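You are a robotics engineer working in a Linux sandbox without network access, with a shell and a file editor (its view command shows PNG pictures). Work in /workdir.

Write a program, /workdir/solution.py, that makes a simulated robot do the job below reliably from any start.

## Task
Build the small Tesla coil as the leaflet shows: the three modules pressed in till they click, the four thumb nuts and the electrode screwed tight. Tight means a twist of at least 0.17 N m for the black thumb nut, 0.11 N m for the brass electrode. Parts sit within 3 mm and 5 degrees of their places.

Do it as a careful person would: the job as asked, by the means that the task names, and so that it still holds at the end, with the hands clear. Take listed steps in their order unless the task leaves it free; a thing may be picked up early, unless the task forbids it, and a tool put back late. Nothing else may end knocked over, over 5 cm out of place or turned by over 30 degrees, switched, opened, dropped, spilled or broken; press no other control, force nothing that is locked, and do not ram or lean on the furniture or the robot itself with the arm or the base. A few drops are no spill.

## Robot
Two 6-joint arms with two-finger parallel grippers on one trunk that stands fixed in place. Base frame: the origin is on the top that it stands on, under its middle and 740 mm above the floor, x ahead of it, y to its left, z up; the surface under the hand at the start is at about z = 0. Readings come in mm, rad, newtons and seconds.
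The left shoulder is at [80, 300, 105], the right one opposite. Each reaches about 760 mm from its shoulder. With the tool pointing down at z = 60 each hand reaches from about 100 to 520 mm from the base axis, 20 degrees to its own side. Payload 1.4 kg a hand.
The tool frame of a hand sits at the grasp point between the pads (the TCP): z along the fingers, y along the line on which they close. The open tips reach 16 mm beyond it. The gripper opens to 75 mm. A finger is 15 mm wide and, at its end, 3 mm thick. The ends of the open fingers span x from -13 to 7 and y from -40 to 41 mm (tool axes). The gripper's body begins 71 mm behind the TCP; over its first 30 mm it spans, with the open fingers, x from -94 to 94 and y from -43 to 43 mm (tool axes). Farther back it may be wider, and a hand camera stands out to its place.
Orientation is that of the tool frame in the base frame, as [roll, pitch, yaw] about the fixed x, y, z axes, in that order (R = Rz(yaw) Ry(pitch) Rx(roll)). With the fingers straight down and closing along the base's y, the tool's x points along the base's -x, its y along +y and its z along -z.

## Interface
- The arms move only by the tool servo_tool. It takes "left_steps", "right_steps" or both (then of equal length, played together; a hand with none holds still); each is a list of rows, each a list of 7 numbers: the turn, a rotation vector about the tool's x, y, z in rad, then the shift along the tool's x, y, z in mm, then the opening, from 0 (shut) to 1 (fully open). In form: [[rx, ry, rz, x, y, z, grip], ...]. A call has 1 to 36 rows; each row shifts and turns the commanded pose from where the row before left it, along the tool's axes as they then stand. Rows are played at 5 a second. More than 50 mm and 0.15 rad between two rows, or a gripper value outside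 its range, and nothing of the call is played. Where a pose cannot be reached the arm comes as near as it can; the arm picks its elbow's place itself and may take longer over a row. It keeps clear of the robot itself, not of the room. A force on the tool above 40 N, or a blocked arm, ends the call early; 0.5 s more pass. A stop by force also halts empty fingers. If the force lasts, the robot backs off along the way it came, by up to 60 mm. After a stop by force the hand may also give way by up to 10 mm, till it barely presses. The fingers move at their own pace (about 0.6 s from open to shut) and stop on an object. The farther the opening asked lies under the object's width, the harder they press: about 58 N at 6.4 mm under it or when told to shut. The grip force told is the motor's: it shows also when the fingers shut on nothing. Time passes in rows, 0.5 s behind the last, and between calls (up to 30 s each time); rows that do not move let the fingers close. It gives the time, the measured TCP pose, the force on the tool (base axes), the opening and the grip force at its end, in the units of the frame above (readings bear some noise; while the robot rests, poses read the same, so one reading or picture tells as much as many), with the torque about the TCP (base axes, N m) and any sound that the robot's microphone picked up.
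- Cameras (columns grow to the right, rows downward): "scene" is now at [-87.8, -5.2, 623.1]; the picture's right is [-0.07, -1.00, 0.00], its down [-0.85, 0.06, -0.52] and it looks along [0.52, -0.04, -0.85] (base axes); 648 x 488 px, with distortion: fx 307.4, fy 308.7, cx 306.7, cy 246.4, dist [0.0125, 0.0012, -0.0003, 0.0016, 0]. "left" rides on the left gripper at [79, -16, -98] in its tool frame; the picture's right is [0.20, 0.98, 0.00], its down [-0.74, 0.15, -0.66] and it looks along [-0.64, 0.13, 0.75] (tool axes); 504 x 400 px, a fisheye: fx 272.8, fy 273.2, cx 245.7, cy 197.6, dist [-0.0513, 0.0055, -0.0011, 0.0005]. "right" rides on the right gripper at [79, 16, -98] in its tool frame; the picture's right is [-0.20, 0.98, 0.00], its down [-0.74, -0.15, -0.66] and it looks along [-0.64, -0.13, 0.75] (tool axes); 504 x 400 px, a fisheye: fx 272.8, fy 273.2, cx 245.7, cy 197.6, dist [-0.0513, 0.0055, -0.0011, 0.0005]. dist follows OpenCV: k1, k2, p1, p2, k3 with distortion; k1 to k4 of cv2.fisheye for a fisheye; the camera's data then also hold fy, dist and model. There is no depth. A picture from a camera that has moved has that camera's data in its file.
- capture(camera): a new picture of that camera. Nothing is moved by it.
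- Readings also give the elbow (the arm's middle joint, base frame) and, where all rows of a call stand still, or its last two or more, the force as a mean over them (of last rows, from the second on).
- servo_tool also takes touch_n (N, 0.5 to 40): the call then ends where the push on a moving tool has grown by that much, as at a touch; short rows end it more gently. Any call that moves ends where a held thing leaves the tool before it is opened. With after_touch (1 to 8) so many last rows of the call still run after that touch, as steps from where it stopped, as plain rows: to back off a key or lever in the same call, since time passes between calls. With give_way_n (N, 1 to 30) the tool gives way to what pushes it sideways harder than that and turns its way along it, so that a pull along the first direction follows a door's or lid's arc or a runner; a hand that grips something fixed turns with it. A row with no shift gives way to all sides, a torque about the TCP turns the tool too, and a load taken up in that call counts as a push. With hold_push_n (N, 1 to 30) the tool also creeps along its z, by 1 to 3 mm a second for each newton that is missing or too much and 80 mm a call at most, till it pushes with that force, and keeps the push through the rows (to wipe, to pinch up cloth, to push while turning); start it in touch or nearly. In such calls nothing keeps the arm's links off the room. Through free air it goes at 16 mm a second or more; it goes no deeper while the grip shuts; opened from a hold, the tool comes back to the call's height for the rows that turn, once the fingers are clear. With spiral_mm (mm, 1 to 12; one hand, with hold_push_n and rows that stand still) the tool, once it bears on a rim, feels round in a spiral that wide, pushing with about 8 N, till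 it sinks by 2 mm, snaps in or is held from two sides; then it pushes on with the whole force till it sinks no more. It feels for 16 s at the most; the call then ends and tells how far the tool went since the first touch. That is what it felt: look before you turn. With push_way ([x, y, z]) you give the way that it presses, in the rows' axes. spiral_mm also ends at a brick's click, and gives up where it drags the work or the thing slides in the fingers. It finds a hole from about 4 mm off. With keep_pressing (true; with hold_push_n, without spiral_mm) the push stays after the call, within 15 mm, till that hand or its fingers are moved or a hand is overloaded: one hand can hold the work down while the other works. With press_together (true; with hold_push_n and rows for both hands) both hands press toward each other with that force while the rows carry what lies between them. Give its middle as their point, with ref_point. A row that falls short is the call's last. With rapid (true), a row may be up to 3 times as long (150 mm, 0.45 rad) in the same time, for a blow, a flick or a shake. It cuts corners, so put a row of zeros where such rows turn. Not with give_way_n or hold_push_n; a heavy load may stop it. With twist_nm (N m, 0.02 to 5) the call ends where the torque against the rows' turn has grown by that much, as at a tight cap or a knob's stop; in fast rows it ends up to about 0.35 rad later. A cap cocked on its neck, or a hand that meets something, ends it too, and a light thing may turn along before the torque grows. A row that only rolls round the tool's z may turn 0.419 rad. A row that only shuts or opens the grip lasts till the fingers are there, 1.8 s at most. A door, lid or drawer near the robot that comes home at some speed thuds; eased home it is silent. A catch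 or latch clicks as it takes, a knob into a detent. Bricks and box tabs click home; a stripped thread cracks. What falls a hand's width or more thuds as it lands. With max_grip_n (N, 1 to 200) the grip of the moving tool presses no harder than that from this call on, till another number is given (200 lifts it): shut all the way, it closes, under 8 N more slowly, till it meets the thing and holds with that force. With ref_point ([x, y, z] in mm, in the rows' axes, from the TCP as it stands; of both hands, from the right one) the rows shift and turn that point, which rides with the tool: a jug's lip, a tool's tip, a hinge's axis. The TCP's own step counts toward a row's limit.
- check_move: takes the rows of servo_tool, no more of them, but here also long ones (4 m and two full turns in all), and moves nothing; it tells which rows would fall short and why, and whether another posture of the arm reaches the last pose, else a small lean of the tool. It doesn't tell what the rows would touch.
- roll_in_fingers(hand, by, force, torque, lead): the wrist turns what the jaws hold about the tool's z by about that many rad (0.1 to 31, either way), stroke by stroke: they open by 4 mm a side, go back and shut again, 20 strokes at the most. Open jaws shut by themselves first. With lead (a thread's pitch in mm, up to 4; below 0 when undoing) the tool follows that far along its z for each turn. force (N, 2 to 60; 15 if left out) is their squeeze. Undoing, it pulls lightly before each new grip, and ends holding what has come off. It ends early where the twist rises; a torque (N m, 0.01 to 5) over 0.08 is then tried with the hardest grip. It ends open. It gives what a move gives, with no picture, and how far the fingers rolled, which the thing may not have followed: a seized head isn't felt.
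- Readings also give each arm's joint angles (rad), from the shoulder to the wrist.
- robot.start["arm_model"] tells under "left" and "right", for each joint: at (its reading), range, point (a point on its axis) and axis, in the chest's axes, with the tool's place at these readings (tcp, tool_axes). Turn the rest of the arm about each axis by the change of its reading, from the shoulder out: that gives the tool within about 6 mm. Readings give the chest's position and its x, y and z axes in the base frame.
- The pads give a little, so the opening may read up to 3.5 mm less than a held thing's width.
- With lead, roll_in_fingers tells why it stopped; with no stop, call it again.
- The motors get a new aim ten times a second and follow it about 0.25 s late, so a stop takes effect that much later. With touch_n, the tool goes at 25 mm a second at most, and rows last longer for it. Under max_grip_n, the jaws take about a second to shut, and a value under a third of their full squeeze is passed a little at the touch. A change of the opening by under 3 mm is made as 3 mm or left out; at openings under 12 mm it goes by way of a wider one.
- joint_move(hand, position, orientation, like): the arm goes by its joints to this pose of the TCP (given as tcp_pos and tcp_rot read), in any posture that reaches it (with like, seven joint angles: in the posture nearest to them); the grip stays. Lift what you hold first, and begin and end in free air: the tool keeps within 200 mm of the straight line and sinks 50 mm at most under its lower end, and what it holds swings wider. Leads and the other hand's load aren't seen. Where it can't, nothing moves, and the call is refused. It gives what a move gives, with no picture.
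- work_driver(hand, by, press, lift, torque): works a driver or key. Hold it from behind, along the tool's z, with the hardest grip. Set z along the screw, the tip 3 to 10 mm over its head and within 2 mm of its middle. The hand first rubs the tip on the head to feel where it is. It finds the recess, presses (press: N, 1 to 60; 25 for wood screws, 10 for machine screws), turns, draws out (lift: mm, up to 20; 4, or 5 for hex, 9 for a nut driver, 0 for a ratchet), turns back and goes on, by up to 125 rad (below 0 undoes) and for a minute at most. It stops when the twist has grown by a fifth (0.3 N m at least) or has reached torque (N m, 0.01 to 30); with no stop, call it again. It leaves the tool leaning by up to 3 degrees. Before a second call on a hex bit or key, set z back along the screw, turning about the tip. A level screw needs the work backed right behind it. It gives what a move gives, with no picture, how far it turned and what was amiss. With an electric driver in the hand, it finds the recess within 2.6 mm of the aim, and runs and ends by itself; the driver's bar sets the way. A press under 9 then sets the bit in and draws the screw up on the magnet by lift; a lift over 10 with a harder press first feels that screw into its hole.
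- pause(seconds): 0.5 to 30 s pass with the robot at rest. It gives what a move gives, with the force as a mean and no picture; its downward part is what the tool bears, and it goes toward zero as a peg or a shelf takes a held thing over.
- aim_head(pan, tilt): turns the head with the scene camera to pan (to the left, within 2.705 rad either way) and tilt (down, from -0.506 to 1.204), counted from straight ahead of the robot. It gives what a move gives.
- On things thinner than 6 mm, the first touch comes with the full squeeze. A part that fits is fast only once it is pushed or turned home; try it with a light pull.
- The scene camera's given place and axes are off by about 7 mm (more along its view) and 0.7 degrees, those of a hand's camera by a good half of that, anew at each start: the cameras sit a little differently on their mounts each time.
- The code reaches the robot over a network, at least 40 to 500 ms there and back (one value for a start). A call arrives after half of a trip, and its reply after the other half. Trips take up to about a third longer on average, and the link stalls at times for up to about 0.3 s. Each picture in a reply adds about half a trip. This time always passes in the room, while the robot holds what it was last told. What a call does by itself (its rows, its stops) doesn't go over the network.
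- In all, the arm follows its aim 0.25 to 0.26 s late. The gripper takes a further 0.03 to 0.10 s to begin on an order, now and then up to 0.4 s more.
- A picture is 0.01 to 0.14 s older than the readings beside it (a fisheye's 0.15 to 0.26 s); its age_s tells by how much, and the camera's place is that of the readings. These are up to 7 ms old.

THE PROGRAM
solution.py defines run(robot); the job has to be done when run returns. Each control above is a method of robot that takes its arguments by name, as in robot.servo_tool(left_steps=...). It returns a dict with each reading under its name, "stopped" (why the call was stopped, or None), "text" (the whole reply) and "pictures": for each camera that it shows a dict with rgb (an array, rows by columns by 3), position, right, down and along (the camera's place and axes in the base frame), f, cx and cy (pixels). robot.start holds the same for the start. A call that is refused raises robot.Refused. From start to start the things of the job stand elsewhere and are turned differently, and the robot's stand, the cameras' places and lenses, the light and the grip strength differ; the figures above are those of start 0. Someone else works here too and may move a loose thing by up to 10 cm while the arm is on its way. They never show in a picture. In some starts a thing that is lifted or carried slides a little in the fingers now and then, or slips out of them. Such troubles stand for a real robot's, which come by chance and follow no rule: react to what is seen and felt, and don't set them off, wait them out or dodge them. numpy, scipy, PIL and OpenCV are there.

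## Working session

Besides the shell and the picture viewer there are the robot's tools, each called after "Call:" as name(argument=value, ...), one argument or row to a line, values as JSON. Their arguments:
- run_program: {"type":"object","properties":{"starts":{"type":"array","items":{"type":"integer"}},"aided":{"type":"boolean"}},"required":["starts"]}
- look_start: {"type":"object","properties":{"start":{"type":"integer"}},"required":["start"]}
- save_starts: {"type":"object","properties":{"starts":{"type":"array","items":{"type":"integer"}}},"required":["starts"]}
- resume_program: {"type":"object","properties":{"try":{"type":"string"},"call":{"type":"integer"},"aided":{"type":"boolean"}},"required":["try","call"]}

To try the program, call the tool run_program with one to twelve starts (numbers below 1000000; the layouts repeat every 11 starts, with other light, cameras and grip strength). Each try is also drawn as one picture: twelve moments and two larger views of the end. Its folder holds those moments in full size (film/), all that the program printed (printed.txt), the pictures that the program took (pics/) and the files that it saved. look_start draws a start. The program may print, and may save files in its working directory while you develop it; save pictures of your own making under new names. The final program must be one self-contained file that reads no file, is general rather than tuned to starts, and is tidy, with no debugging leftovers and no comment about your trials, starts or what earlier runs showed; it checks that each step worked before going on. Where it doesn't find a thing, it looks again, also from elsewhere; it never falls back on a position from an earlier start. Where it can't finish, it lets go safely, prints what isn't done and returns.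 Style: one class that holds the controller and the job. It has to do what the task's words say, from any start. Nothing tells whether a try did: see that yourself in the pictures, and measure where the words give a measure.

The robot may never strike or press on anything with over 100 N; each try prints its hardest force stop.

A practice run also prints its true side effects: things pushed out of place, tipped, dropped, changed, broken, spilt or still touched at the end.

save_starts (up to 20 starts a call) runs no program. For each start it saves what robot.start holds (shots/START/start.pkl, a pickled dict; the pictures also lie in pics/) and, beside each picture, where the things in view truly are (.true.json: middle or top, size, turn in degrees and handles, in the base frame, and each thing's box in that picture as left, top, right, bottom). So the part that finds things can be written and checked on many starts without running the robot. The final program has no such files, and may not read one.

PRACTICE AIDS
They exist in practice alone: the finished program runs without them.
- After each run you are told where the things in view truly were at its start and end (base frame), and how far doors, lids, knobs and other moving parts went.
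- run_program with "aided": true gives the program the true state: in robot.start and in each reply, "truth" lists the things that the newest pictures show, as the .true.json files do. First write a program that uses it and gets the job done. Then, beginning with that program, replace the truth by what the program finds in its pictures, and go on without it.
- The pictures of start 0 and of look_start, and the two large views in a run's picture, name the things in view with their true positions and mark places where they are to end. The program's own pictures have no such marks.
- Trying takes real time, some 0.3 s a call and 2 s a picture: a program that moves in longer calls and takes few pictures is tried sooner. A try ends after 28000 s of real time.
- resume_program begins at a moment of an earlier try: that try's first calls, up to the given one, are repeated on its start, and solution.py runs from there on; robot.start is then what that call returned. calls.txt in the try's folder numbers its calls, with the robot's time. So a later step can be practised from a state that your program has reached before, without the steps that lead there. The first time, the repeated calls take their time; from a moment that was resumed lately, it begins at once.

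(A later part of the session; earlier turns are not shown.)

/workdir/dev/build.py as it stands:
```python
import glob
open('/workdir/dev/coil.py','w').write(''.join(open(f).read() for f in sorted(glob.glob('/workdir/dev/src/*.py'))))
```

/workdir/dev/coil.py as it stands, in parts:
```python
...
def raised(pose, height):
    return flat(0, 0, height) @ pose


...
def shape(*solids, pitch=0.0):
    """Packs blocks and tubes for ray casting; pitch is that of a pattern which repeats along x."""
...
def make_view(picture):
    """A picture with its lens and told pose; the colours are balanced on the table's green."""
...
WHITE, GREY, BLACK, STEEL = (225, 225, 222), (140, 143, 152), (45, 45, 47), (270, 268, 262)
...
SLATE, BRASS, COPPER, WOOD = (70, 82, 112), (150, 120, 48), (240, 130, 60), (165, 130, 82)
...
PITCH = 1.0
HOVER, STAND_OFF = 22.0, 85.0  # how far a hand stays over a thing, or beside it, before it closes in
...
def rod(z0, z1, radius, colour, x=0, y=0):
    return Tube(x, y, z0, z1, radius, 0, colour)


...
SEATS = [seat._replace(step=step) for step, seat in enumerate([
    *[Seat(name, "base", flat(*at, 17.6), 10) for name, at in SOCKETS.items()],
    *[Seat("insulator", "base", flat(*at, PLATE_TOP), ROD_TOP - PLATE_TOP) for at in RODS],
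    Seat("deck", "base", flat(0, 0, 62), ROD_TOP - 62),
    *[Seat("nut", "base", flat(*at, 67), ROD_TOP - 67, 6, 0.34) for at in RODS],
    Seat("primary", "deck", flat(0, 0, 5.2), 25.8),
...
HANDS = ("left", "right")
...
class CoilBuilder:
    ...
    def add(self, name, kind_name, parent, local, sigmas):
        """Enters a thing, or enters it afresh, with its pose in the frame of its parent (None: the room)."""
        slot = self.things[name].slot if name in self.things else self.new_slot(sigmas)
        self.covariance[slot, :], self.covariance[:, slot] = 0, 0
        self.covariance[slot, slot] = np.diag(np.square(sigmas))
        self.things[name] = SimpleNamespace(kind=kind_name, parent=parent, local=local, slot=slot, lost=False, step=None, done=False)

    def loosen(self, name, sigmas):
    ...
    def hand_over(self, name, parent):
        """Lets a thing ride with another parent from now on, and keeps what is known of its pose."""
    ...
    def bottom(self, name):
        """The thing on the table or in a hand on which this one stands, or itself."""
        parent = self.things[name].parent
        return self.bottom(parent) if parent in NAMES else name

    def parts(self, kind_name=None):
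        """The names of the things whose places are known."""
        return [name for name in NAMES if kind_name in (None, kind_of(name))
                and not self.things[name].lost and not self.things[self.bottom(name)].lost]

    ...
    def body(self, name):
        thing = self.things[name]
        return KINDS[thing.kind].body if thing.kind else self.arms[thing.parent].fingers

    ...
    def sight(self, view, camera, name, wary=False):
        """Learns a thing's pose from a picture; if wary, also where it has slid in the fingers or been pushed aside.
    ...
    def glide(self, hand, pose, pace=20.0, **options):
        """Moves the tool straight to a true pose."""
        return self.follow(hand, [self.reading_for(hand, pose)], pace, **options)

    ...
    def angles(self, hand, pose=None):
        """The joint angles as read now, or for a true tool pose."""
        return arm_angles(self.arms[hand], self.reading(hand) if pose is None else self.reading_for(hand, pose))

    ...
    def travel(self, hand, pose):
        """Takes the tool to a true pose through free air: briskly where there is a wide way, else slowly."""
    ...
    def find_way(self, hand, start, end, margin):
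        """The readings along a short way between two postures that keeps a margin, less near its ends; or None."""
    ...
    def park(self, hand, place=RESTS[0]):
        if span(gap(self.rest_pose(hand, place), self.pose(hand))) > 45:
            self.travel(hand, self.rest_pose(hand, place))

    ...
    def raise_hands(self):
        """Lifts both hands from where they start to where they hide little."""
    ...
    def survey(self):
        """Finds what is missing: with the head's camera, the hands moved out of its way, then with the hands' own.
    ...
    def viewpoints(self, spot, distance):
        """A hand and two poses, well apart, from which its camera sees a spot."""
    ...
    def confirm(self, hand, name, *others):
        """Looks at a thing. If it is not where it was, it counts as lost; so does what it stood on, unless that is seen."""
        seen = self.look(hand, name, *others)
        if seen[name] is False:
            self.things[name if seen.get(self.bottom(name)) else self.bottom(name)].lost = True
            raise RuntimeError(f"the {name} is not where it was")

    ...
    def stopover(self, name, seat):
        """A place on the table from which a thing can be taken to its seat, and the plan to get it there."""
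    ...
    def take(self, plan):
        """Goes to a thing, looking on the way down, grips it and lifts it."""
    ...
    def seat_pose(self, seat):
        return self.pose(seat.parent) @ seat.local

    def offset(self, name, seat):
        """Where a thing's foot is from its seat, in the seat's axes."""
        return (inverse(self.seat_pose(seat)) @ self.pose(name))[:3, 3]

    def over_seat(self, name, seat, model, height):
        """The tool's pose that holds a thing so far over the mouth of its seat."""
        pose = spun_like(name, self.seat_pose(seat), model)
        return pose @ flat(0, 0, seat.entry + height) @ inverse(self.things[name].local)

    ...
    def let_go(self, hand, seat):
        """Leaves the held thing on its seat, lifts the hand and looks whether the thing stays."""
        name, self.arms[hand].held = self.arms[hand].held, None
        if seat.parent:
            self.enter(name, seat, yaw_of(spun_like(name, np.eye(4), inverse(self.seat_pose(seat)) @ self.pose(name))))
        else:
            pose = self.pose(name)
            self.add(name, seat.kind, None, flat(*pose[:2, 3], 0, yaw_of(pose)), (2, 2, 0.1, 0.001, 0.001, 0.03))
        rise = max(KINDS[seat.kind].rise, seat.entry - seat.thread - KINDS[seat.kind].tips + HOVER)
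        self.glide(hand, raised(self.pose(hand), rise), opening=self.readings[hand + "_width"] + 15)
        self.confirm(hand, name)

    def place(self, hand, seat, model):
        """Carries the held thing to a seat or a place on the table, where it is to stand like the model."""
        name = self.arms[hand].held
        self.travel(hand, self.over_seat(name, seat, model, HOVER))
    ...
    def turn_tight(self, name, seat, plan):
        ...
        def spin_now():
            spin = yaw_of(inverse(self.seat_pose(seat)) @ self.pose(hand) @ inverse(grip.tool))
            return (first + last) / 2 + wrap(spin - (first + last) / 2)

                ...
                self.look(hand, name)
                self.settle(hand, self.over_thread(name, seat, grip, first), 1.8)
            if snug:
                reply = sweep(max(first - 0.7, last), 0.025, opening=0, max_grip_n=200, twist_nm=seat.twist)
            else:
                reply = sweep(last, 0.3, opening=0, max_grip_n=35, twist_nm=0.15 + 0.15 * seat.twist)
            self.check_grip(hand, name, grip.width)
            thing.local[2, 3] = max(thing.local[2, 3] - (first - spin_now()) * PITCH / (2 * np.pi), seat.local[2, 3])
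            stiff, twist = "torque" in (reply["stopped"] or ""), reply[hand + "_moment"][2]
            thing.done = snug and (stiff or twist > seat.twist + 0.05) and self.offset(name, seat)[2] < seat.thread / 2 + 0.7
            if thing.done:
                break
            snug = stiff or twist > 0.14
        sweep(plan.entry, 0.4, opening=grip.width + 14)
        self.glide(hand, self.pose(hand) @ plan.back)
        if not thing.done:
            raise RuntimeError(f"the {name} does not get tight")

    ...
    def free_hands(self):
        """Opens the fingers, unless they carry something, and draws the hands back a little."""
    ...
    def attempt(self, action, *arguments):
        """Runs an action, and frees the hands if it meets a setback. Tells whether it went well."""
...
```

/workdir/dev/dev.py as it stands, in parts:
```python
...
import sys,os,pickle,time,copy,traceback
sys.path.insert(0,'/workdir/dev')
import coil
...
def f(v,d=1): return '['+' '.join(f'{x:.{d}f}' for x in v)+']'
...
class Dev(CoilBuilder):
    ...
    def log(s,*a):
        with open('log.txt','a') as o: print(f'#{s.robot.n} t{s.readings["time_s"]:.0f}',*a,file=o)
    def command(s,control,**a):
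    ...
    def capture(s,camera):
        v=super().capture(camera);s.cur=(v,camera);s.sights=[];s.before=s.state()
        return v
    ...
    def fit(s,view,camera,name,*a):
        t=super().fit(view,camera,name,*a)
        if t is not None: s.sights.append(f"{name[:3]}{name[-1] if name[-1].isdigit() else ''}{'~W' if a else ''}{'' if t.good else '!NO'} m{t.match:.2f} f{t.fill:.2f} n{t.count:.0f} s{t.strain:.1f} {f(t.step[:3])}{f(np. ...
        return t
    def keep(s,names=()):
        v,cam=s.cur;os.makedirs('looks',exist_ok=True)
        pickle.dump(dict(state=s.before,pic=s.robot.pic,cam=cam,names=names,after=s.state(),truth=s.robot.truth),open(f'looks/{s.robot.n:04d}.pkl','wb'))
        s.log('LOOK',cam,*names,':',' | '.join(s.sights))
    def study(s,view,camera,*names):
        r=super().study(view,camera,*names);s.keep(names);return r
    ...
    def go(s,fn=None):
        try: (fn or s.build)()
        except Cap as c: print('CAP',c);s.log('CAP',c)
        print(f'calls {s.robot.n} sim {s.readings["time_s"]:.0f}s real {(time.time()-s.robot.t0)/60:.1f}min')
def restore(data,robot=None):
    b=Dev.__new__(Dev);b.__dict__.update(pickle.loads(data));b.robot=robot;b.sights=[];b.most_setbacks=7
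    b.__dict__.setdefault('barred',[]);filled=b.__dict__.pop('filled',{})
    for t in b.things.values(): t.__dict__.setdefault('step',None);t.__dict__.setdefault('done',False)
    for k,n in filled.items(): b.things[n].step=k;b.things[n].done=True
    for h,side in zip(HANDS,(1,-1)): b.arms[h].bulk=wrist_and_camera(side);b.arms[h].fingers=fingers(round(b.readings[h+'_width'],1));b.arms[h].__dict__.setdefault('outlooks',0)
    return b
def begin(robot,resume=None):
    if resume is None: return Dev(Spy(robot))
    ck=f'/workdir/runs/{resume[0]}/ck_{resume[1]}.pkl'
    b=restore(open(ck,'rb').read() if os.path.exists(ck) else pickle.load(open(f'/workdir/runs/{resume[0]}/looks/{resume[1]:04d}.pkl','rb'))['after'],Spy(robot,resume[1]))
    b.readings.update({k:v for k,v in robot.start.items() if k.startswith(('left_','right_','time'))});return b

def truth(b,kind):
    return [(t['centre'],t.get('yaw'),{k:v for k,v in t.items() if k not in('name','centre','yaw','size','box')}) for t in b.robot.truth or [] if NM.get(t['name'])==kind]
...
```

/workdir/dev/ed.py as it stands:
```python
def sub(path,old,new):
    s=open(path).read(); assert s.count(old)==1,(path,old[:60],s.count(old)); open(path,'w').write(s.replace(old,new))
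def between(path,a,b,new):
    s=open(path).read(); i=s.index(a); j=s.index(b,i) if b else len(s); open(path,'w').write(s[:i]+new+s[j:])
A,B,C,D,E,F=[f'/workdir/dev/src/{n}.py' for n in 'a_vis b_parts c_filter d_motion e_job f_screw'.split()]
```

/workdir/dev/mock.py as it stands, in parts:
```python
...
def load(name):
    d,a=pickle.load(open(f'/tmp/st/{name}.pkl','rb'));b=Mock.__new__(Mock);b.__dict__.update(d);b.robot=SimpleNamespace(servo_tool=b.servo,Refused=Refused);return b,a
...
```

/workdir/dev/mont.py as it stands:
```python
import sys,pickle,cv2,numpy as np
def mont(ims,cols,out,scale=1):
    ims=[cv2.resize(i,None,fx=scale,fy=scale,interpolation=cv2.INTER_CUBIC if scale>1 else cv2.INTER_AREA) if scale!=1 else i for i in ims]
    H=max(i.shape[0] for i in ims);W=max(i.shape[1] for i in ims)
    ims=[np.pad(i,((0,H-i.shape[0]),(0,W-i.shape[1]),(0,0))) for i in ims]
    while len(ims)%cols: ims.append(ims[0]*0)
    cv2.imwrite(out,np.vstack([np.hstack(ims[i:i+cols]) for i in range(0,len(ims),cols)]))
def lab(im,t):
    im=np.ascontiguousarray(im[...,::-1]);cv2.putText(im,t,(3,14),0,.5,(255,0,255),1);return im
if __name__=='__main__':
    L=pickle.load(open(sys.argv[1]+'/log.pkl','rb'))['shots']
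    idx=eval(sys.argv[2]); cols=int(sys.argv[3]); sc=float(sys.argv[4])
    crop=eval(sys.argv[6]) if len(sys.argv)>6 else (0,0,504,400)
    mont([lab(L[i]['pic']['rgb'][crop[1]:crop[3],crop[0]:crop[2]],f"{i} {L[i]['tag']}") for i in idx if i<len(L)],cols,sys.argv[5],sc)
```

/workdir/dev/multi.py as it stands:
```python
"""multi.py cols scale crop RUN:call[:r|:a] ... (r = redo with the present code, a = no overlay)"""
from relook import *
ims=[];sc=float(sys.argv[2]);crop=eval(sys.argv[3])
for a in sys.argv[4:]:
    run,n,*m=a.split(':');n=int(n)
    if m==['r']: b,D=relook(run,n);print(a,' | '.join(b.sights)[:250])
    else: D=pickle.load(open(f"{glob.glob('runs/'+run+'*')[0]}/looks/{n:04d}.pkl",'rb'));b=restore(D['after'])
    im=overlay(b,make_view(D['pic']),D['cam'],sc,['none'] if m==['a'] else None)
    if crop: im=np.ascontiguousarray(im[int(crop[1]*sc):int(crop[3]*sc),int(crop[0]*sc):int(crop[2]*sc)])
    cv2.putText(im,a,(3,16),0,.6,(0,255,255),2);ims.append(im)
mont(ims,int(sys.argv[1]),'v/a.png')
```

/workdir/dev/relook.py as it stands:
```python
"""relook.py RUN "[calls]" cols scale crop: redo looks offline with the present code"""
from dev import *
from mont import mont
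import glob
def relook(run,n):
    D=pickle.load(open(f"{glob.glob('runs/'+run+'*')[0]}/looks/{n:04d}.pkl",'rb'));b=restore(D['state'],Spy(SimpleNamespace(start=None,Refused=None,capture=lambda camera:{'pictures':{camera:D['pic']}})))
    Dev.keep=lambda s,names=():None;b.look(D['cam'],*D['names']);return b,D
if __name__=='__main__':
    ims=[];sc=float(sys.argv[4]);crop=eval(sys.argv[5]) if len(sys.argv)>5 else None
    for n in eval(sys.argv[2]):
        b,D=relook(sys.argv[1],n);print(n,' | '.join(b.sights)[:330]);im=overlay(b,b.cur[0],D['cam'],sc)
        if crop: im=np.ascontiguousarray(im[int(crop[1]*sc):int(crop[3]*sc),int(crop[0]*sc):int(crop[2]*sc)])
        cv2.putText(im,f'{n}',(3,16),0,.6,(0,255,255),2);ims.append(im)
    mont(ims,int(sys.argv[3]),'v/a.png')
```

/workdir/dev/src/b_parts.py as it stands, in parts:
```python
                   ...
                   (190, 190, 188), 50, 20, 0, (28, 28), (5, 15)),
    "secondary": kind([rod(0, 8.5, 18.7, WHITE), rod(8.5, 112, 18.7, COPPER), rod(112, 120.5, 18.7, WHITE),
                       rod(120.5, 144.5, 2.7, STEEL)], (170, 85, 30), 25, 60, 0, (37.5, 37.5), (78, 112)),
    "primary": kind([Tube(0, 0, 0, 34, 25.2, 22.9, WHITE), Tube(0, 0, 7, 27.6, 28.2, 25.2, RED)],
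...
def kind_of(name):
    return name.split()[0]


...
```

View /workdir/v/a.png

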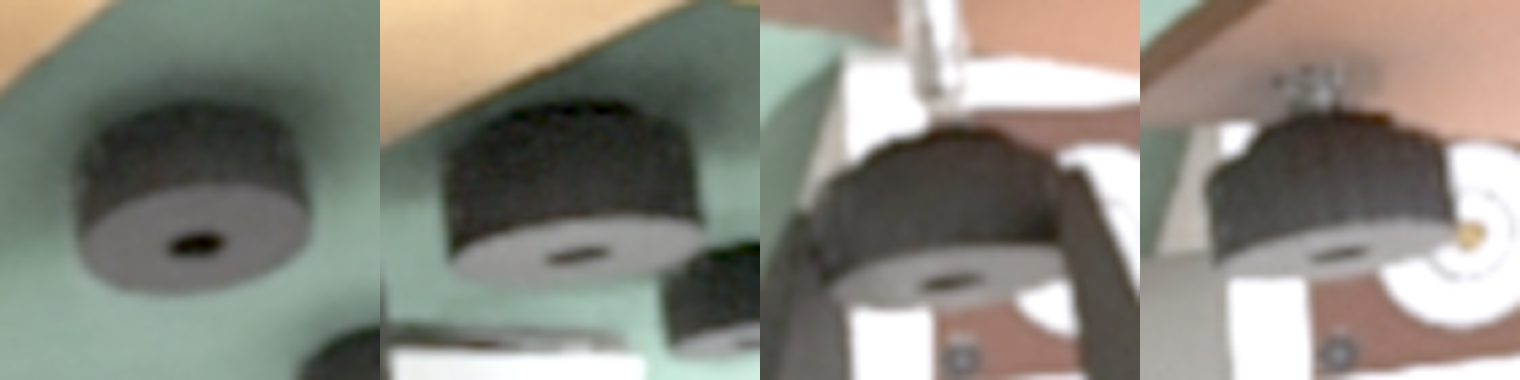

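```bash
cd /workdir; cat > dev/tsec3.py <<'E'
from relook import *
S={'T':[],'S':[]}
for run in('028_start2','028_start5'):
    for p in sorted(glob.glob(f'runs/{run}/looks/*.pkl')):
        D=pickle.load(open(p,'rb'))
        if 'secondary' not in D['names'] and not (run=='028_start4'): continue
        b=restore(D['state']);par=b.things['secondary'].parent
        if par in HANDS or 'toroid' in D['names'] or b.things['toroid'].parent: continue
        if par: b.things['secondary'].local[2,3]=11;sl=b.things['secondary'].slot.start+2;b.covariance[sl,:]=0;b.covariance[:,sl]=0
        v=make_view(D['pic']);Dev.keep=lambda s,names=():None
        for m in b.parts():
            if m not in('secondary','leaflet') and b.things[m].parent not in HANDS: b.sight(v,D['cam'],m)
        S['S' if par else 'T'].append((b,v,D['cam']))
print({k:len(v) for k,v in S.items()})
for z1,z2,z3,r in [(112,120.5,144.5,18.7),(110,118,144.5,18.7),(112,118,144.5,18.7),(110,120,144.5,18.7),(112,120,144,18.3),(112,120,144,18),(110,117,144,18.7),(109,117,141,18.7),(112,120,144,19)]:
    KINDS['secondary'].body=shape(rod(0,8.5,r,WHITE),rod(8.5,z1,r,COPPER),rod(z1,z2,r,WHITE),rod(z2,z3,2.7,STEEL))
    out=[]
    for k,V in S.items():
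        R=np.array([(t.match,t.strain,t.step[2]) for b,v,cam in V for t in [b.fit(v,cam,'secondary',(1,1,2,0,0,0))] if t]);out.append(k+f(R.mean(0),2)+f(R[:,2]))
    print(z1,z2,z3,r,*out)
E
python3 dev/tsec3.py;  python3 dev/multi.py 3 2.4 "(140,60,360,330)" 028_start5:503 028_start5:519 028_start5:541
```

```text
{'T': 6, 'S': 8}
112 120.5 144.5 18.7 T[0.68 2.46 -2.50][-2.0 -1.2 -5.1 -1.6 -0.6 -4.4] S[0.52 1.40 -2.68][-2.4 -2.7 -2.3 -3.2 -2.9 -2.5 -2.8 -2.7]
110 118 144.5 18.7 T[0.65 1.82 -1.33][-2.2 -0.8 -2.6 -0.8 0.0 -1.7] S[0.52 0.63 -1.10][-0.9 -1.1 -0.5 -1.4 -1.4 -1.0 -1.3 -1.2]
112 118 144.5 18.7 T[0.61 2.44 -2.89][-2.4 -3.2 -5.2 -1.9 -0.5 -4.2] S[0.51 1.41 -2.72][-2.3 -2.7 -2.3 -3.1 -2.9 -2.7 -2.9 -2.8]
110 120 144.5 18.7 T[0.69 1.79 -1.15][-2.0 -0.9 -2.7 -1.2 -0.0 -0.1] S[0.54 0.60 -0.99][-0.6 -1.0 -0.6 -1.4 -1.5 -0.6 -1.1 -1.1]
112 120 144 18.3 T[0.65 1.98 -1.10][-0.1 0.9 -5.2 0.8 0.8 -3.8] S[0.51 1.75 -1.83][-1.4 -1.5 -1.5 -2.4 -2.0 -1.7 -2.1 -2.0]
112 120 144 18 T[0.64 2.30 -0.08][1.2 2.2 -4.9 2.2 2.7 -3.9] S[0.51 2.14 -1.59][-1.0 -1.2 -1.5 -2.4 -1.8 -1.5 -1.7 -1.7]
110 117 144 18.7 T[0.62 1.92 -1.53][-2.3 -1.3 -2.7 -1.0 -0.1 -1.7] S[0.51 0.62 -1.10][-1.0 -1.1 -0.5 -1.4 -1.4 -1.1 -1.2 -1.1]
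109 117 141 18.7 T[0.65 1.78 0.73][-0.0 2.2 -1.5 1.3 2.8 -0.4] S[0.52 0.35 -0.29][-0.2 -0.3 0.3 -0.5 -0.7 -0.2 -0.4 -0.3]
112 120 144 19 T[0.66 2.61 -2.87][-3.1 -1.7 -5.2 -2.1 -0.9 -4.2] S[0.52 1.54 -3.00][-2.5 -2.9 -2.8 -3.6 -3.4 -2.7 -3.0 -3.2]
```

View /workdir/v/a.png

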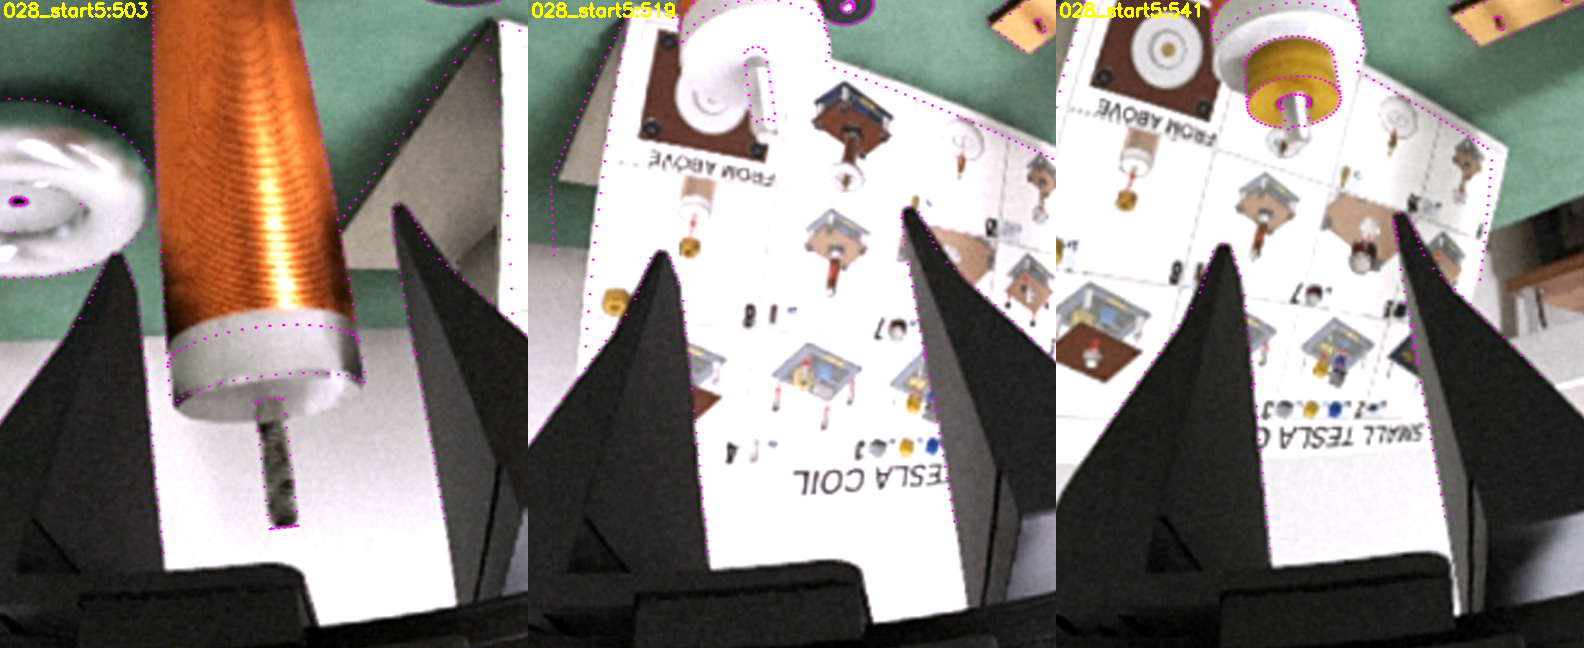

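```bash
cd /workdir; cat > /tmp/e3.py <<'E'
import sys; sys.path.insert(0,'/workdir/dev')
from ed import *
sub(B,"rod(8.5, 112, 18.7, COPPER), rod(112, 120.5, 18.7, WHITE),","rod(8.5, 108.8, 18.7, COPPER), rod(108.8, 120.2, 18.7, WHITE),")
sub(B,"rod(120.5, 144.5, 2.7, STEEL)","rod(120.2, 144.3, 2.7, STEEL)")
sub(F,'''            stiff, twist = "torque" in (reply["stopped"] or ""), reply[hand + "_moment"][2]
            thing.done = snug and (stiff or twist > seat.twist + 0.05) and self.offset(name, seat)[2] < seat.thread / 2 + 0.7
''','''            thing.turns += (first - spin_now()) / (2 * np.pi)
            stiff, twist = "torque" in (reply["stopped"] or ""), reply[hand + "_moment"][2]
            down = self.offset(name, seat)[2] < seat.thread / 2 + 0.7 or thing.turns * PITCH > seat.thread / 2
            thing.done = snug and down and (stiff or twist > seat.twist + 0.05)
''')
sub(C,"slot=slot, lost=False, step=None, done=False)","slot=slot, lost=False, step=None,\n                                            done=False, turns=0.0)")
sub(E,'''        self.glide(hand, raised(self.pose(hand), rise), opening=self.readings[hand + "_width"] + 15)
        self.confirm(hand, name)
''','''        self.glide(hand, raised(self.pose(hand), rise), opening=self.readings[hand + "_width"] + 15)
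        self.confirm(hand, name)
        if seat.parent and self.offset(name, seat)[2] > seat.thread + 3.5:
            self.things[name].step = None
            raise RuntimeError(f"the {name} is not all the way down")
''')
sub(E,'''        if seen[name] is False:
            self.things[name if seen.get(self.bottom(name)) else self.bottom(name)].lost = True
''','''        firm = any(seen[other] for other in seen if self.bottom(other) == self.bottom(name))
        if seen[name] is False and not (firm and name == self.bottom(name)):
            self.things[name if firm else self.bottom(name)].lost = True
''')
sub(E,"If it is not where it was, it counts as lost; so does what it stood on, unless that is seen.","If it is not where it was, it counts as lost; so does its whole pile, if none of that is seen.")
sub('/workdir/dev/dev.py',"t.__dict__.setdefault('done',False)","t.__dict__.setdefault('done',False);t.__dict__.setdefault('turns',0.)")
sub('/workdir/dev/dev.py',"1100,62","1200,80")
E
python3 /tmp/e3.py; python3 dev/build.py
cat > solution.py <<'E'
import sys; sys.path.insert(0,'/workdir/dev')
from dev import *
def run(robot):
    b=begin(robot);rng=np.random.default_rng(int(abs(robot.start['left_tcp_pos'][2])*100))
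    def drop(name,seat):
        plan=b.plan(name,b.pose(name),b.seat_pose(seat),seat.entry) or b.stopover(name,seat)[1]
        b.take(plan);h=plan.hand
        way=b.find_way(h,b.angles(h),b.angles(h,b.over_seat(name,seat,plan.put,HOVER)),24) or b.find_way(h,b.angles(h),b.angles(h,b.over_seat(name,seat,plan.put,HOVER)),11)
        rows=b.rows(h,way,35.)[:36];k=max(1,int(len(rows)*rng.uniform(.25,.7)))
        rows=rows[:k+4]
        for r in rows[k:]: r[6]=min(1,(b.readings[h+'_width']+14)/75)
        b.arms[h].opening=75*rows[-1][6];b.arms[h].held=None;b.hand_over(name,None);b.things[name].lost=True;before=b.pose(name)[:3,3]
        b.command('servo_tool',**{h+'_steps':rows})
        b.free_hands();b.arms[h].opening=75.
        for h in HANDS: b.park(h)
        v=b.capture('scene');b.keep([name])
        known=[b.pose(n)[:2,3] for n in b.parts(kind_of(name))]
        T=[t for t in truth(b,kind_of(name)) if all(np.linalg.norm(k-t[0][:2])>14 for k in known)]
        b.log('DROP',name,f(before,0),T);print('DROP',name,f(before,0),[(t[0],t[2].get('tilt')) for t in T])
        if T:
            spot=np.array(T[0][0]);V=b.viewpoints(spot,50+b.body(name).reach)
            for h,pose in V:
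                b.park(HANDS[h=='left']);b.travel(h,pose);v=b.capture(h);b.study(v,h);b.keep([name]);b.log('CLOSE',name)
    def job():
        b.raise_hands();b.survey()
        for name,k in [('driver',0),('tank',1),('bridge',2),('nut 1',8),('insulator 2',3),('electrode',16),('nut 2',9),('secondary',13)][int(rng.integers(2)):]:
            seat=SEATS[k] if k<12 else SEATS[3]._replace(kind=kind_of(name),entry=90)
            b.attempt(drop,name,seat)
    b.go(job)
E
(for i in $(seq 8); do sleep 40; top -b -n1 | head -14; done > /tmp/top.txt 2>&1 &)
```

```text
(no output)
```

Call:
run_program(
  starts=[6,8,9,10],
  aided=true,
)

```text
start 6: the program ran to its end; ended at 360 s after 147 calls; force stops 0; side effects: none; picture: runs/029_start6/film.png
truly, at the start (base frame, mm): coil base middle [272.0, -192.0, 41.0], turned -91.0 degrees; white insulator middle [228.0, 75.0, 34.0], turned -100.0 degrees; white insulator middle [277.0, 67.0, 34.0], turned -100.0 degrees; white insulator middle [326.0, 58.0, 34.0], turned -100.0 degrees; white insulator middle [375.0, 49.0, 34.0], turned -100.0 degrees; brown deck plate middle [231.0, -398.0, 16.0], turned -96.0 degrees; red primary coil middle [383.0, -525.0, 17.0], turned -123.0 degrees; slim secondary coil middle [386.0, -198.0, 72.0], turned -83.0 degrees; brass collar middle [185.0, -544.0, 6.0], turned -96.0 degrees; small toroid middle [501.0, -382.0, 14.0], turned -109.0 degrees; finned bridge module middle [223.0, -57.0, 17.0], turned -109.0 degrees; yellow tank capacitor middle [288.0, -41.0, 17.0], turned -87.0 degrees; blue driver module middle [329.0, -12.0, 13.0], turned -99.0 degrees; black thumb nut middle [262.0, 196.0, 7.0], turned -176.0 degrees; black thumb nut middle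 [328.0, 132.0, 7.0], turned 170.0 degrees; black thumb nut middle [131.0, 84.0, 7.0], turned -159.0 degrees
truly, at the end (base frame, mm): coil base middle [272.0, -192.0, 41.0], turned -91.0 degrees; white insulator middle [228.0, 76.0, 34.0], turned -100.0 degrees; white insulator middle [338.0, -180.0, 24.0], turned -88.0 degrees; white insulator middle [326.0, 58.0, 34.0], turned -100.0 degrees; white insulator middle [376.0, 49.0, 34.0], turned -100.0 degrees; brown deck plate middle [231.0, -398.0, 16.0], turned -96.0 degrees; red primary coil middle [383.0, -525.0, 17.0], turned -123.0 degrees; slim secondary coil middle [368.0, -225.0, 72.0], turned -89.0 degrees; brass collar middle [185.0, -544.0, 6.0], turned -96.0 degrees; small toroid middle [501.0, -382.0, 14.0], turned -109.0 degrees; finned bridge module middle [333.0, -28.0, 15.0], turned 38.0 degrees; yellow tank capacitor middle [316.0, 21.0, 23.0], turned 67.0 degrees; blue driver module middle [381.0, -18.0, 10.0], turned 10.0 degrees; black thumb nut middle [262.0, 196.0, 7.0], turned -176.0 degrees; black thumb nut middle [328.0, 132.0, 7.0], turned 170.0 degrees; black thumb nut middle [249.0, -57.0, 7.0], turned -34.0 degrees
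DROP driver [333 -23 31] [([381.0, -18.0, 10.0], 90)]
DROP tank [290 -50 38] [([316.0, 21.0, 23.0], 163)]
DROP bridge [225 -63 35] [([333.0, -28.0, 15.0], 90)]
DROP nut 1 [136 80 28] [([249.0, -57.0, 7.0], 0)]
DROP insulator 2 [283 60 53] [([338.0, -180.0, 24.0], 83)]
DROP electrode [382 -456 50] []
DROP nut 2 [179 164 30] [([249.0, -57.0, 7.0], 0)]
DROP secondary [384 -211 87] [([368.0, -225.0, 72.0], 0)]
calls 147 sim 359s real 9.0min

start 8: the program ran to its end; ended at 368 s after 134 calls; force stops 0; side effects: none; picture: runs/029_start8/film.png
truly, at the start (base frame, mm): coil base middle [242.0, -162.0, 41.0], turned -96.0 degrees; white insulator middle [253.0, 74.0, 34.0], turned -99.0 degrees; white insulator middle [302.0, 66.0, 34.0], turned -99.0 degrees; white insulator middle [352.0, 59.0, 34.0], turned -99.0 degrees; white insulator middle [401.0, 51.0, 34.0], turned -99.0 degrees; brown deck plate middle [202.0, -373.0, 16.0], turned -86.0 degrees; red primary coil middle [334.0, -463.0, 17.0], turned -103.0 degrees; slim secondary coil middle [400.0, -222.0, 72.0], turned -104.0 degrees; brass collar middle [125.0, -499.0, 6.0], turned -123.0 degrees; small toroid middle [482.0, -421.0, 14.0], turned -60.0 degrees; finned bridge module middle [127.0, -101.0, 17.0], turned -90.0 degrees; yellow tank capacitor middle [165.0, -17.0, 17.0], turned -87.0 degrees; blue driver module middle [273.0, -18.0, 13.0], turned -81.0 degrees; black thumb nut middle [291.0, 191.0, 7.0], turned -161.0 degrees; black thumb nut middle [321.0, 137.0, 7.0], turned 170.0 degrees; black thumb nut middle [174.0, 50.0, 7.0], turned 164.0 degrees
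truly, at the end (base frame, mm): coil base middle [242.0, -162.0, 41.0], turned -96.0 degrees; white insulator middle [253.0, 74.0, 34.0], turned -99.0 degrees; white insulator middle [364.0, -87.0, 8.0], turned -59.0 degrees; white insulator middle [352.0, 59.0, 34.0], turned -99.0 degrees; white insulator middle [401.0, 51.0, 34.0], turned -99.0 degrees; brown deck plate middle [202.0, -373.0, 16.0], turned -86.0 degrees; red primary coil middle [334.0, -463.0, 17.0], turned -103.0 degrees; slim secondary coil middle [420.0, -249.0, 19.0], turned -97.0 degrees; brass collar middle [125.0, -499.0, 6.0], turned -123.0 degrees; small toroid middle [482.0, -421.0, 14.0], turned -60.0 degrees; finned bridge module middle [76.0, -9.0, 15.0], turned 139.0 degrees; yellow tank capacitor middle [273.0, 4.0, 11.0], turned 126.0 degrees; blue driver module middle [230.0, -74.0, 27.0], turned -91.0 degrees; black thumb nut middle [291.0, 191.0, 7.0], turned -161.0 degrees; black thumb nut middle [321.0, 137.0, 7.0], turned 170.0 degrees; black thumb nut middle [27.0, -174.0, 7.0], turned 173.0 degrees
DROP driver [273 -16 31] [([230.0, -74.0, 27.0], 180)]
DROP tank [166 -16 36] [([273.0, 4.0, 11.0], 90)]
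DROP bridge [130 -100 38] [([76.0, -9.0, 15.0], 90)]
DROP nut 1 [94 150 29] []
DROP insulator 2 [301 73 53] [([364.0, -87.0, 8.0], 90)]
DROP electrode [356 -531 52] []
DROP nut 2 [172 52 29] [([27.0, -174.0, 7.0], 0)]
DROP secondary [405 -217 87] [([420.0, -249.0, 19.0], 90)]
calls 134 sim 367s real 8.6min

start 9: the program crashed; ended at 93 s after 34 calls; force stops 0; side effects: none; picture: runs/029_start9/film.png
truly, at the start (base frame, mm): coil base middle [231.0, 26.0, 41.0], turned -77.0 degrees; white insulator middle [209.0, 260.0, 34.0], turned -90.0 degrees; white insulator middle [259.0, 260.0, 34.0], turned -90.0 degrees; white insulator middle [309.0, 261.0, 34.0], turned -90.0 degrees; white insulator middle [359.0, 261.0, 34.0], turned -90.0 degrees; brown deck plate middle [244.0, -196.0, 16.0], turned -91.0 degrees; red primary coil middle [306.0, -369.0, 17.0], turned -101.0 degrees; slim secondary coil middle [407.0, -92.0, 72.0], turned -92.0 degrees; brass collar middle [129.0, -248.0, 6.0], turned -110.0 degrees; small toroid middle [463.0, -248.0, 14.0], turned -91.0 degrees; finned bridge module middle [211.0, 176.0, 17.0], turned -82.0 degrees; yellow tank capacitor middle [410.0, 122.0, 17.0], turned -79.0 degrees; blue driver module middle [307.0, 187.0, 13.0], turned -116.0 degrees; black thumb nut middle [299.0, 394.0, 7.0], turned 168.0 degrees; black thumb nut middle [315.0, 333.0, 7.0], turned 177.0 degrees; black thumb nut middle [256.0, 325.0, 7.0], turned -157.0 degrees
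truly, at the end (base frame, mm): coil base middle [231.0, 26.0, 41.0], turned -77.0 degrees; white insulator middle [209.0, 260.0, 34.0], turned -90.0 degrees; white insulator middle [259.0, 260.0, 34.0], turned -90.0 degrees; white insulator middle [309.0, 261.0, 34.0], turned -90.0 degrees; white insulator middle [359.0, 261.0, 34.0], turned -90.0 degrees; brown deck plate middle [244.0, -196.0, 16.0], turned -91.0 degrees; red primary coil middle [306.0, -369.0, 17.0], turned -101.0 degrees; slim secondary coil middle [407.0, -92.0, 72.0], turned -92.0 degrees; brass collar middle [129.0, -248.0, 6.0], turned -110.0 degrees; small toroid middle [463.0, -248.0, 14.0], turned -91.0 degrees; finned bridge module middle [223.0, 140.0, 22.0], turned -99.0 degrees; yellow tank capacitor middle [418.0, 42.0, 17.0], turned -80.0 degrees; blue driver module middle [307.0, 187.0, 13.0], turned -116.0 degrees; black thumb nut middle [299.0, 394.0, 7.0], turned 168.0 degrees; black thumb nut middle [315.0, 333.0, 7.0], turned 177.0 degrees; black thumb nut middle [256.0, 325.0, 7.0], turned -157.0 degrees
#17 Setback: the left hand met something.
DROP bridge [207 183 39] [([223.0, 140.0, 22.0], 84)]
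Traceback (most recent call last):
  File "solution.py", line 29, in run
    b.go(job)
    ~~~~^^^^^
  File "/workdir/dev/dev.py", line 83, in go
    try: (fn or s.build)()
         ~~~~~~~~~~~~~~~^^
  File "solution.py", line 28, in job
    b.attempt(drop,name,seat)
    ~~~~~~~~~^^^^^^^^^^^^^^^^
  File "/workdir/dev/coil.py", line 1700, in attempt
    action(*arguments)
    ~~~~~~^^^^^^^^^^^^
  File "solution.py", line 7, in drop
    b.take(plan);h=plan.hand
    ~~~~~~^^^^^^
  File "/workdir/dev/coil.py", line 1418, in take
    name, hand, grip, arm = plan.name, plan.hand, plan.grip, self.arms[plan.hand]
                            ^^^^^^^^^
AttributeError: 'NoneType' object has no attribute 'name'

start 10: the program ran to its end; ended at 360 s after 129 calls; force stops 0; side effects: none; picture: runs/029_start10/film.png
truly, at the start (base frame, mm): coil base middle [287.0, -67.0, 41.0], turned -85.0 degrees; white insulator middle [203.0, 173.0, 34.0], turned -96.0 degrees; white insulator middle [252.0, 168.0, 34.0], turned -96.0 degrees; white insulator middle [302.0, 163.0, 34.0], turned -96.0 degrees; white insulator middle [352.0, 157.0, 34.0], turned -96.0 degrees; brown deck plate middle [257.0, -296.0, 16.0], turned -92.0 degrees; red primary coil middle [322.0, -474.0, 17.0], turned -104.0 degrees; slim secondary coil middle [383.0, -232.0, 72.0], turned -96.0 degrees; small toroid middle [509.0, -309.0, 14.0], turned -81.0 degrees; finned bridge module middle [158.0, -17.0, 17.0], turned -65.0 degrees; yellow tank capacitor middle [248.0, 82.0, 17.0], turned -92.0 degrees; blue driver module middle [387.0, 93.0, 13.0], turned -58.0 degrees; black thumb nut middle [393.0, 249.0, 7.0], turned -157.0 degrees; black thumb nut middle [238.0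, 286.0, 7.0], turned -170.0 degrees; black thumb nut middle [154.0, 230.0, 7.0], turned 148.0 degrees; black thumb nut middle [102.0, 158.0, 7.0], turned 156.0 degrees
truly, at the end (base frame, mm): coil base middle [287.0, -67.0, 41.0], turned -85.0 degrees; white insulator middle [203.0, 173.0, 34.0], turned -96.0 degrees; white insulator middle [338.0, 59.0, 8.0], turned 4.0 degrees; white insulator middle [302.0, 163.0, 34.0], turned -96.0 degrees; white insulator middle [352.0, 157.0, 34.0], turned -96.0 degrees; brown deck plate middle [257.0, -296.0, 16.0], turned -92.0 degrees; red primary coil middle [322.0, -474.0, 17.0], turned -104.0 degrees; slim secondary coil middle [373.0, -186.0, 72.0], turned -81.0 degrees; brass collar middle [160.0, -423.0, 6.0], turned -70.0 degrees; small toroid middle [509.0, -309.0, 14.0], turned -81.0 degrees; finned bridge module middle [71.0, -37.0, 15.0], turned -48.0 degrees; yellow tank capacitor middle [385.0, -85.0, 20.0], turned 45.0 degrees; blue driver module middle [291.0, 93.0, 13.0], turned -68.0 degrees; black thumb nut middle [393.0, 249.0, 7.0], turned -157.0 degrees; black thumb nut middle [238.0, 286.0, 7.0], turned -170.0 degrees; black thumb nut middle [239.0, 154.0, 17.0], turned 169.0 degrees
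#25 Setback: the driver is not where it was.
DROP tank [244 80 40] [([385.0, -85.0, 20.0], 90)]
DROP bridge [152 -21 36] [([71.0, -37.0, 15.0], 90)]
#63 Setback: the right hand cannot reach there.
DROP insulator 2 [251 163 53] [([338.0, 59.0, 8.0], 90)]
DROP electrode [394 -413 51] []
DROP nut 2 [152 227 30] [([239.0, 154.0, 17.0], 0)]
DROP secondary [371 -241 88] [([373.0, -186.0, 72.0], 0)]
calls 129 sim 359s real 8.3min
```

```bash
cd /workdir; sed -n '15,28p;57,70p' /tmp/top.txt | cut -c1-100; sed -n '/^#1[2-9] /p;/^#2[0-2] /p' runs/029_start9/log.txt | cut -c1-420; echo; sed -n '/^#5[6-9] /p;/^#6[0-3] /p' runs/029_start10/log.txt | cut -c1-420
```

```text
top - 11:19:33 up 13:05,  0 users,  load average: 1.80, 0.72, 0.38
Tasks: 96 total, 1 running, 95 sleep, 0 d-sleep, 0 stopped, 0 zombie
%Cpu(s):  0.0 us,  0.0 sy,  0.0 ni,100.0 id,  0.0 wa,  0.0 hi,  0.0 si,  0.0 st 
MiB Mem :   3984.7 total,   2389.1 free,    901.5 used,    930.9 buff/cache     
MiB Swap:      0.0 total,      0.0 free,      0.0 used.   3083.2 avail Mem 

  PID USER      PR  NI    VIRT    RES    SHR S  %CPU  %MEM     TIME+ COMMAND
    1 root      10 -10   70704  17048  10072 S   0.0   0.4   1:51.78 process_a+
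    2 root      20   0       0      0      0 S   0.0   0.0   0:00.00 kthreadd
    3 root      20   0       0      0      0 S   0.0   0.0   0:00.00 pool_work+
    4 root       0 -20       0      0      0 I   0.0   0.0   0:00.00 kworker/R+
    5 root       0 -20       0      0      0 I   0.0   0.0   0:00.00 kworker/R+
    6 root       0 -20       0      0      0 I   0.0   0.0   0:00.00 kworker/R+
    7 root       0 -20       0      0      0 I   0.0   0.0   0:00.00 kworker/R+
top - 11:21:33 up 13:07,  0 users,  load average: 0.83, 0.68, 0.40
Tasks: 96 total, 3 running, 93 sleep, 0 d-sleep, 0 stopped, 0 zombie
%Cpu(s): 61.0 us,  0.0 sy,  0.0 ni, 26.8 id,  0.0 wa,  0.0 hi,  0.0 si, 12.2 st 
MiB Mem :   3984.7 total,   2826.2 free,    794.8 used,    600.5 buff/cache     
MiB Swap:      0.0 total,      0.0 free,      0.0 used.   3189.9 avail Mem 

  PID USER      PR  NI    VIRT    RES    SHR S  %CPU  %MEM     TIME+ COMMAND
 6004 agent     20   0  545276 160132  55728 R  84.3   3.9   0:38.22 python3.13
 5980 agent     20   0  533004 147828  55600 R  39.6   3.6   0:25.38 python3.13
    1 root      10 -10   71236  17760  10072 S   0.0   0.4   1:52.37 process_a+
    2 root      20   0       0      0      0 S   0.0   0.0   0:00.00 kthreadd
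    3 root      20   0       0      0      0 S   0.0   0.0   0:00.00 pool_work+
    4 root       0 -20       0      0      0 I   0.0   0.0   0:00.00 kworker/R+
    5 root       0 -20       0      0      0 I   0.0   0.0   0:00.00 kworker/R+
#12 t44 servo r 14  d [-13.5 0.4 259.3][-0.4 -76.7 -1.3] miss [-0.2 -4.6 -1.4] F [0 2 1] M [0.00 0.06 -0.04] w 75.0 g 0.1 
#13 t50 servo l 22  d [133.6 -177.1 -348.6][0.7 68.0 -2.8] miss [5.5 1.7 2.6] F [-5 3 -2] M [-0.05 -0.04 -0.08] w 61.9 g 0.0 
#14 t50 LOOK left tank : lef m0.78 f0.02 n150 s0.5 [-0.0 0.0 0.0][0.0 0.0 0.0] | tan!NO m0.06 f0.29 n92 s0.4 [-0.6 -1.1 0.8][-0.1 -0.1 0.9] | tan~W m0.57 f0.97 n93 s2.4 [5.3 -30.4 -1.7][-0.0 0.2 13.1] | rac m0.63 f0.95 n53 s0.6 [-1.0 -1.6 -0.3][-0.1 -0.0 0.1] | sec m0.73 f0.73 n33 s0.5 [0.8 0.2 0.0] | dri m0.78 f0.85 n23 s3.0 [-4.1 -0.3 0.2]
#15 t52 servo l 6 {'touch_n': 15} d [-0.8 -31.2 -18.9][-0.2 1.5 13.1] miss [-0.9 1.2 -1.0] F [1 -2 1] M [0.02 0.06 -0.03] w 61.9 g 0.1 
#16 t52 LOOK left tank : lef m0.59 f0.01 n149 s0.3 [-0.0 -0.0 0.0][0.0 0.0 0.0] | tan!NO m0.01 f0.05 n90 s0.0 [-0.0 -0.0 -0.0][0.0 -0.0 0.0] | tan~W m0.59 f0.96 n91 s2.9 [2.4 -40.1 -0.3][-0.1 0.0 0.5] | rac m0.61 f0.93 n51 s0.8 [-0.5 -0.1 -0.5][-0.1 -0.1 0.1] | dri m0.56 f0.91 n55 s0.4 [-0.1 0.0 -0.0]
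#17 t55 servo l 4 {'touch_n': 15} d [0.1 -15.8 -5.6][0.8 0.0 0.0] miss [-2.2 25.5 18.6] F [3 -2 6] M [-0.05 0.02 -0.01] w 61.9 g 0.1 {'stopped': 'stopped in row 3 (left hand): the force on the tool changed by as much as was asked; the commanded pose now li'}
#17 t55 Setback: the left hand met something.
#18 t57 servo l 3  d [0.7 0.3 21.7][0.1 0.1 0.1] miss [0.6 0.3 -3.3] F [-2 1 -2] M [0.02 -0.04 0.03] w 61.9 g 0.0 
#18 t57 PLAN bridge ('left', '1.3', 'lean', 10, 'w', 30, '[-42 -14 123 61 9 35]', '[-54 7 100 62 7 17]') 0.5s
#19 t62 servo l 16  d [-207.7 97.6 -0.5][-0.8 -3.9 -93.4] miss [-0.8 -0.7 2.2] F [-2 0 0] M [0.04 -0.01 0.05] w 52.1 g 0.0 
#20 t62 LOOK left bridge : lef m0.60 f0.00 n136 s0.7 [-0.0 -0.1 0.0][0.0 0.0 -0.0] | bri m0.68 f0.88 n379 s1.3 [-7.5 3.0 0.8][-0.3 -0.1 1.8] | rac m0.50 f0.91 n118 s1.9 [-2.0 -2.2 -0.4][-0.1 0.2 -0.1] | bas m0.59 f0.90 n327 s1.8 [-1.4 -0.3 0.5][-0.1 -0.1 -0.1] | ins2 m0.71 f0.95 n119 s2.2 [0.9 0.1 0.3] | ins3 m0.76 f0.95 n104 s0.6 [-0.0 -0.0 -0.1] | nut1 m0.77 f0.77 n18 s0.4 [-0.4 -0.3 0.0]
#21 t64 servo l 2 {'touch_n': 15} d [-6.8 3.6 -15.3][-0.4 0.0 0.9] miss [0.1 -0.5 -0.6] F [2 -1 2] M [0.04 0.00 -0.05] w 52.1 g 0.1 
#22 t64 LOOK left bridge : lef m0.65 f0.00 n132 s0.6 [0.0 -0.0 0.0][0.0 0.0 -0.0] | bri m0.67 f0.80 n412 s0.5 [-0.2 0.1 -0.2][0.0 -0.0 0.2] | rac m0.57 f0.96 n124 s2.1 [-0.4 0.8 0.2][0.1 0.0 0.2] | ins1 m0.87 f0.96 n73 s0.4 [-0.1 0.0 0.1][0.0 -0.0 -0.0] | bas m0.58 f0.90 n264 s0.9 [0.1 0.0 -0.2] | ins2 m0.71 f0.95 n123 s0.6 [-0.1 -0.0 -0.1] | ins3 m0.79 f0.94 n86 s0.6 [-0.0 0.1 -0.1] | nut1 m0.65 f0.92 n33 s1.2 [-0.5

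#56 t177 LOOK scene bridge : 
#56 t177 DROP bridge [152 -21 36] [([71.0, -37.0, 15.0], -48.0, {'tilt': 90, 'foot_top_z': [0.0, 30.0]})]
#57 t185 servo r 31  d [-206.3 249.5 -331.4][-58.9 30.2 107.1] miss [3.4 2.8 2.8] F [-0 -1 0] M [-0.03 -0.04 -0.05] w 74.9 g 0.1 
#58 t185 LOOK right : rig m0.88 f0.00 n42 s0.1 [-0.0 -0.0 0.0][-0.0 -0.0 -0.0] | bas m0.58 f0.87 n247 s3.6 [-2.9 4.5 3.0][0.7 -0.1 -0.2] | rac m0.35 f0.91 n79 s0.9 [-0.1 0.1 0.7][0.1 0.0 0.0]
#58 t185 LOOK right bridge : rig m0.88 f0.00 n42 s0.1 [-0.0 -0.0 0.0][-0.0 -0.0 -0.0] | bas m0.58 f0.87 n247 s3.6 [-2.9 4.5 3.0][0.7 -0.1 -0.2] | rac m0.35 f0.91 n79 s0.9 [-0.1 0.1 0.7][0.1 0.0 0.0]
#58 t185 CLOSE bridge
#59 t189 servo r 13  d [9.0 20.8 -2.8][0.7 -3.8 60.3] miss [-1.3 -0.6 -0.6] F [-1 -4 -1] M [-0.02 -0.03 -0.02] w 74.9 g 0.1 
#60 t189 LOOK right : rig m0.85 f0.00 n97 s0.4 [-0.0 0.0 0.0][0.0 -0.0 0.0]
#60 t189 LOOK right bridge : rig m0.85 f0.00 n97 s0.4 [-0.0 0.0 0.0][0.0 -0.0 0.0]
#60 t189 CLOSE bridge
#60 t189 PLAN nut 1 ('right', '1.8', 'lean', 20, 'w', 24.4, '[86 34 69 53 -5 -6]', '[31 2 96 58 2 14]') 2.5s
#61 t197 servo r 22  d [-7.8 195.3 -33.3][-1.6 5.8 -84.1] miss [-2.1 -0.2 0.6] F [-0 -6 -2] M [-0.01 0.04 0.07] w 46.1 g 0.1 
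#62 t197 LOOK right nut 1 : rig m0.77 f0.00 n79 s0.6 [-0.0 0.0 0.0][-0.0 0.0 -0.0] | nut1 m0.76 f0.72 n126 s1.1 [-0.0 1.3 1.3][0.1 -0.0 -0.0] | rac m0.66 f0.95 n81 s0.9 [0.2 1.3 0.1][0.0 0.0 0.0] | ins1 m0.62 f0.92 n102 s0.6 [0.0 0.1 0.1][0.1 -0.0 -0.0] | ins2 m0.59 f0.94 n96 s0.5 [0.1 -0.0 0.1]
#63 t200 servo r 1 {'touch_n': 15} d [1.5 1.1 -6.9][0.5 0.0 -0.2] miss [-0.6 0.1 6.6] F [1 0 1] M [-0.05 0.04 0.04] w 46.1 g 0.0 {' as far as the arm can': "row 1 (row 1: the arm would meet the robot's body; short by 6.0 mm and 0.0 rad)"}
#63 t200 Setback: the right hand cannot reach there.
```

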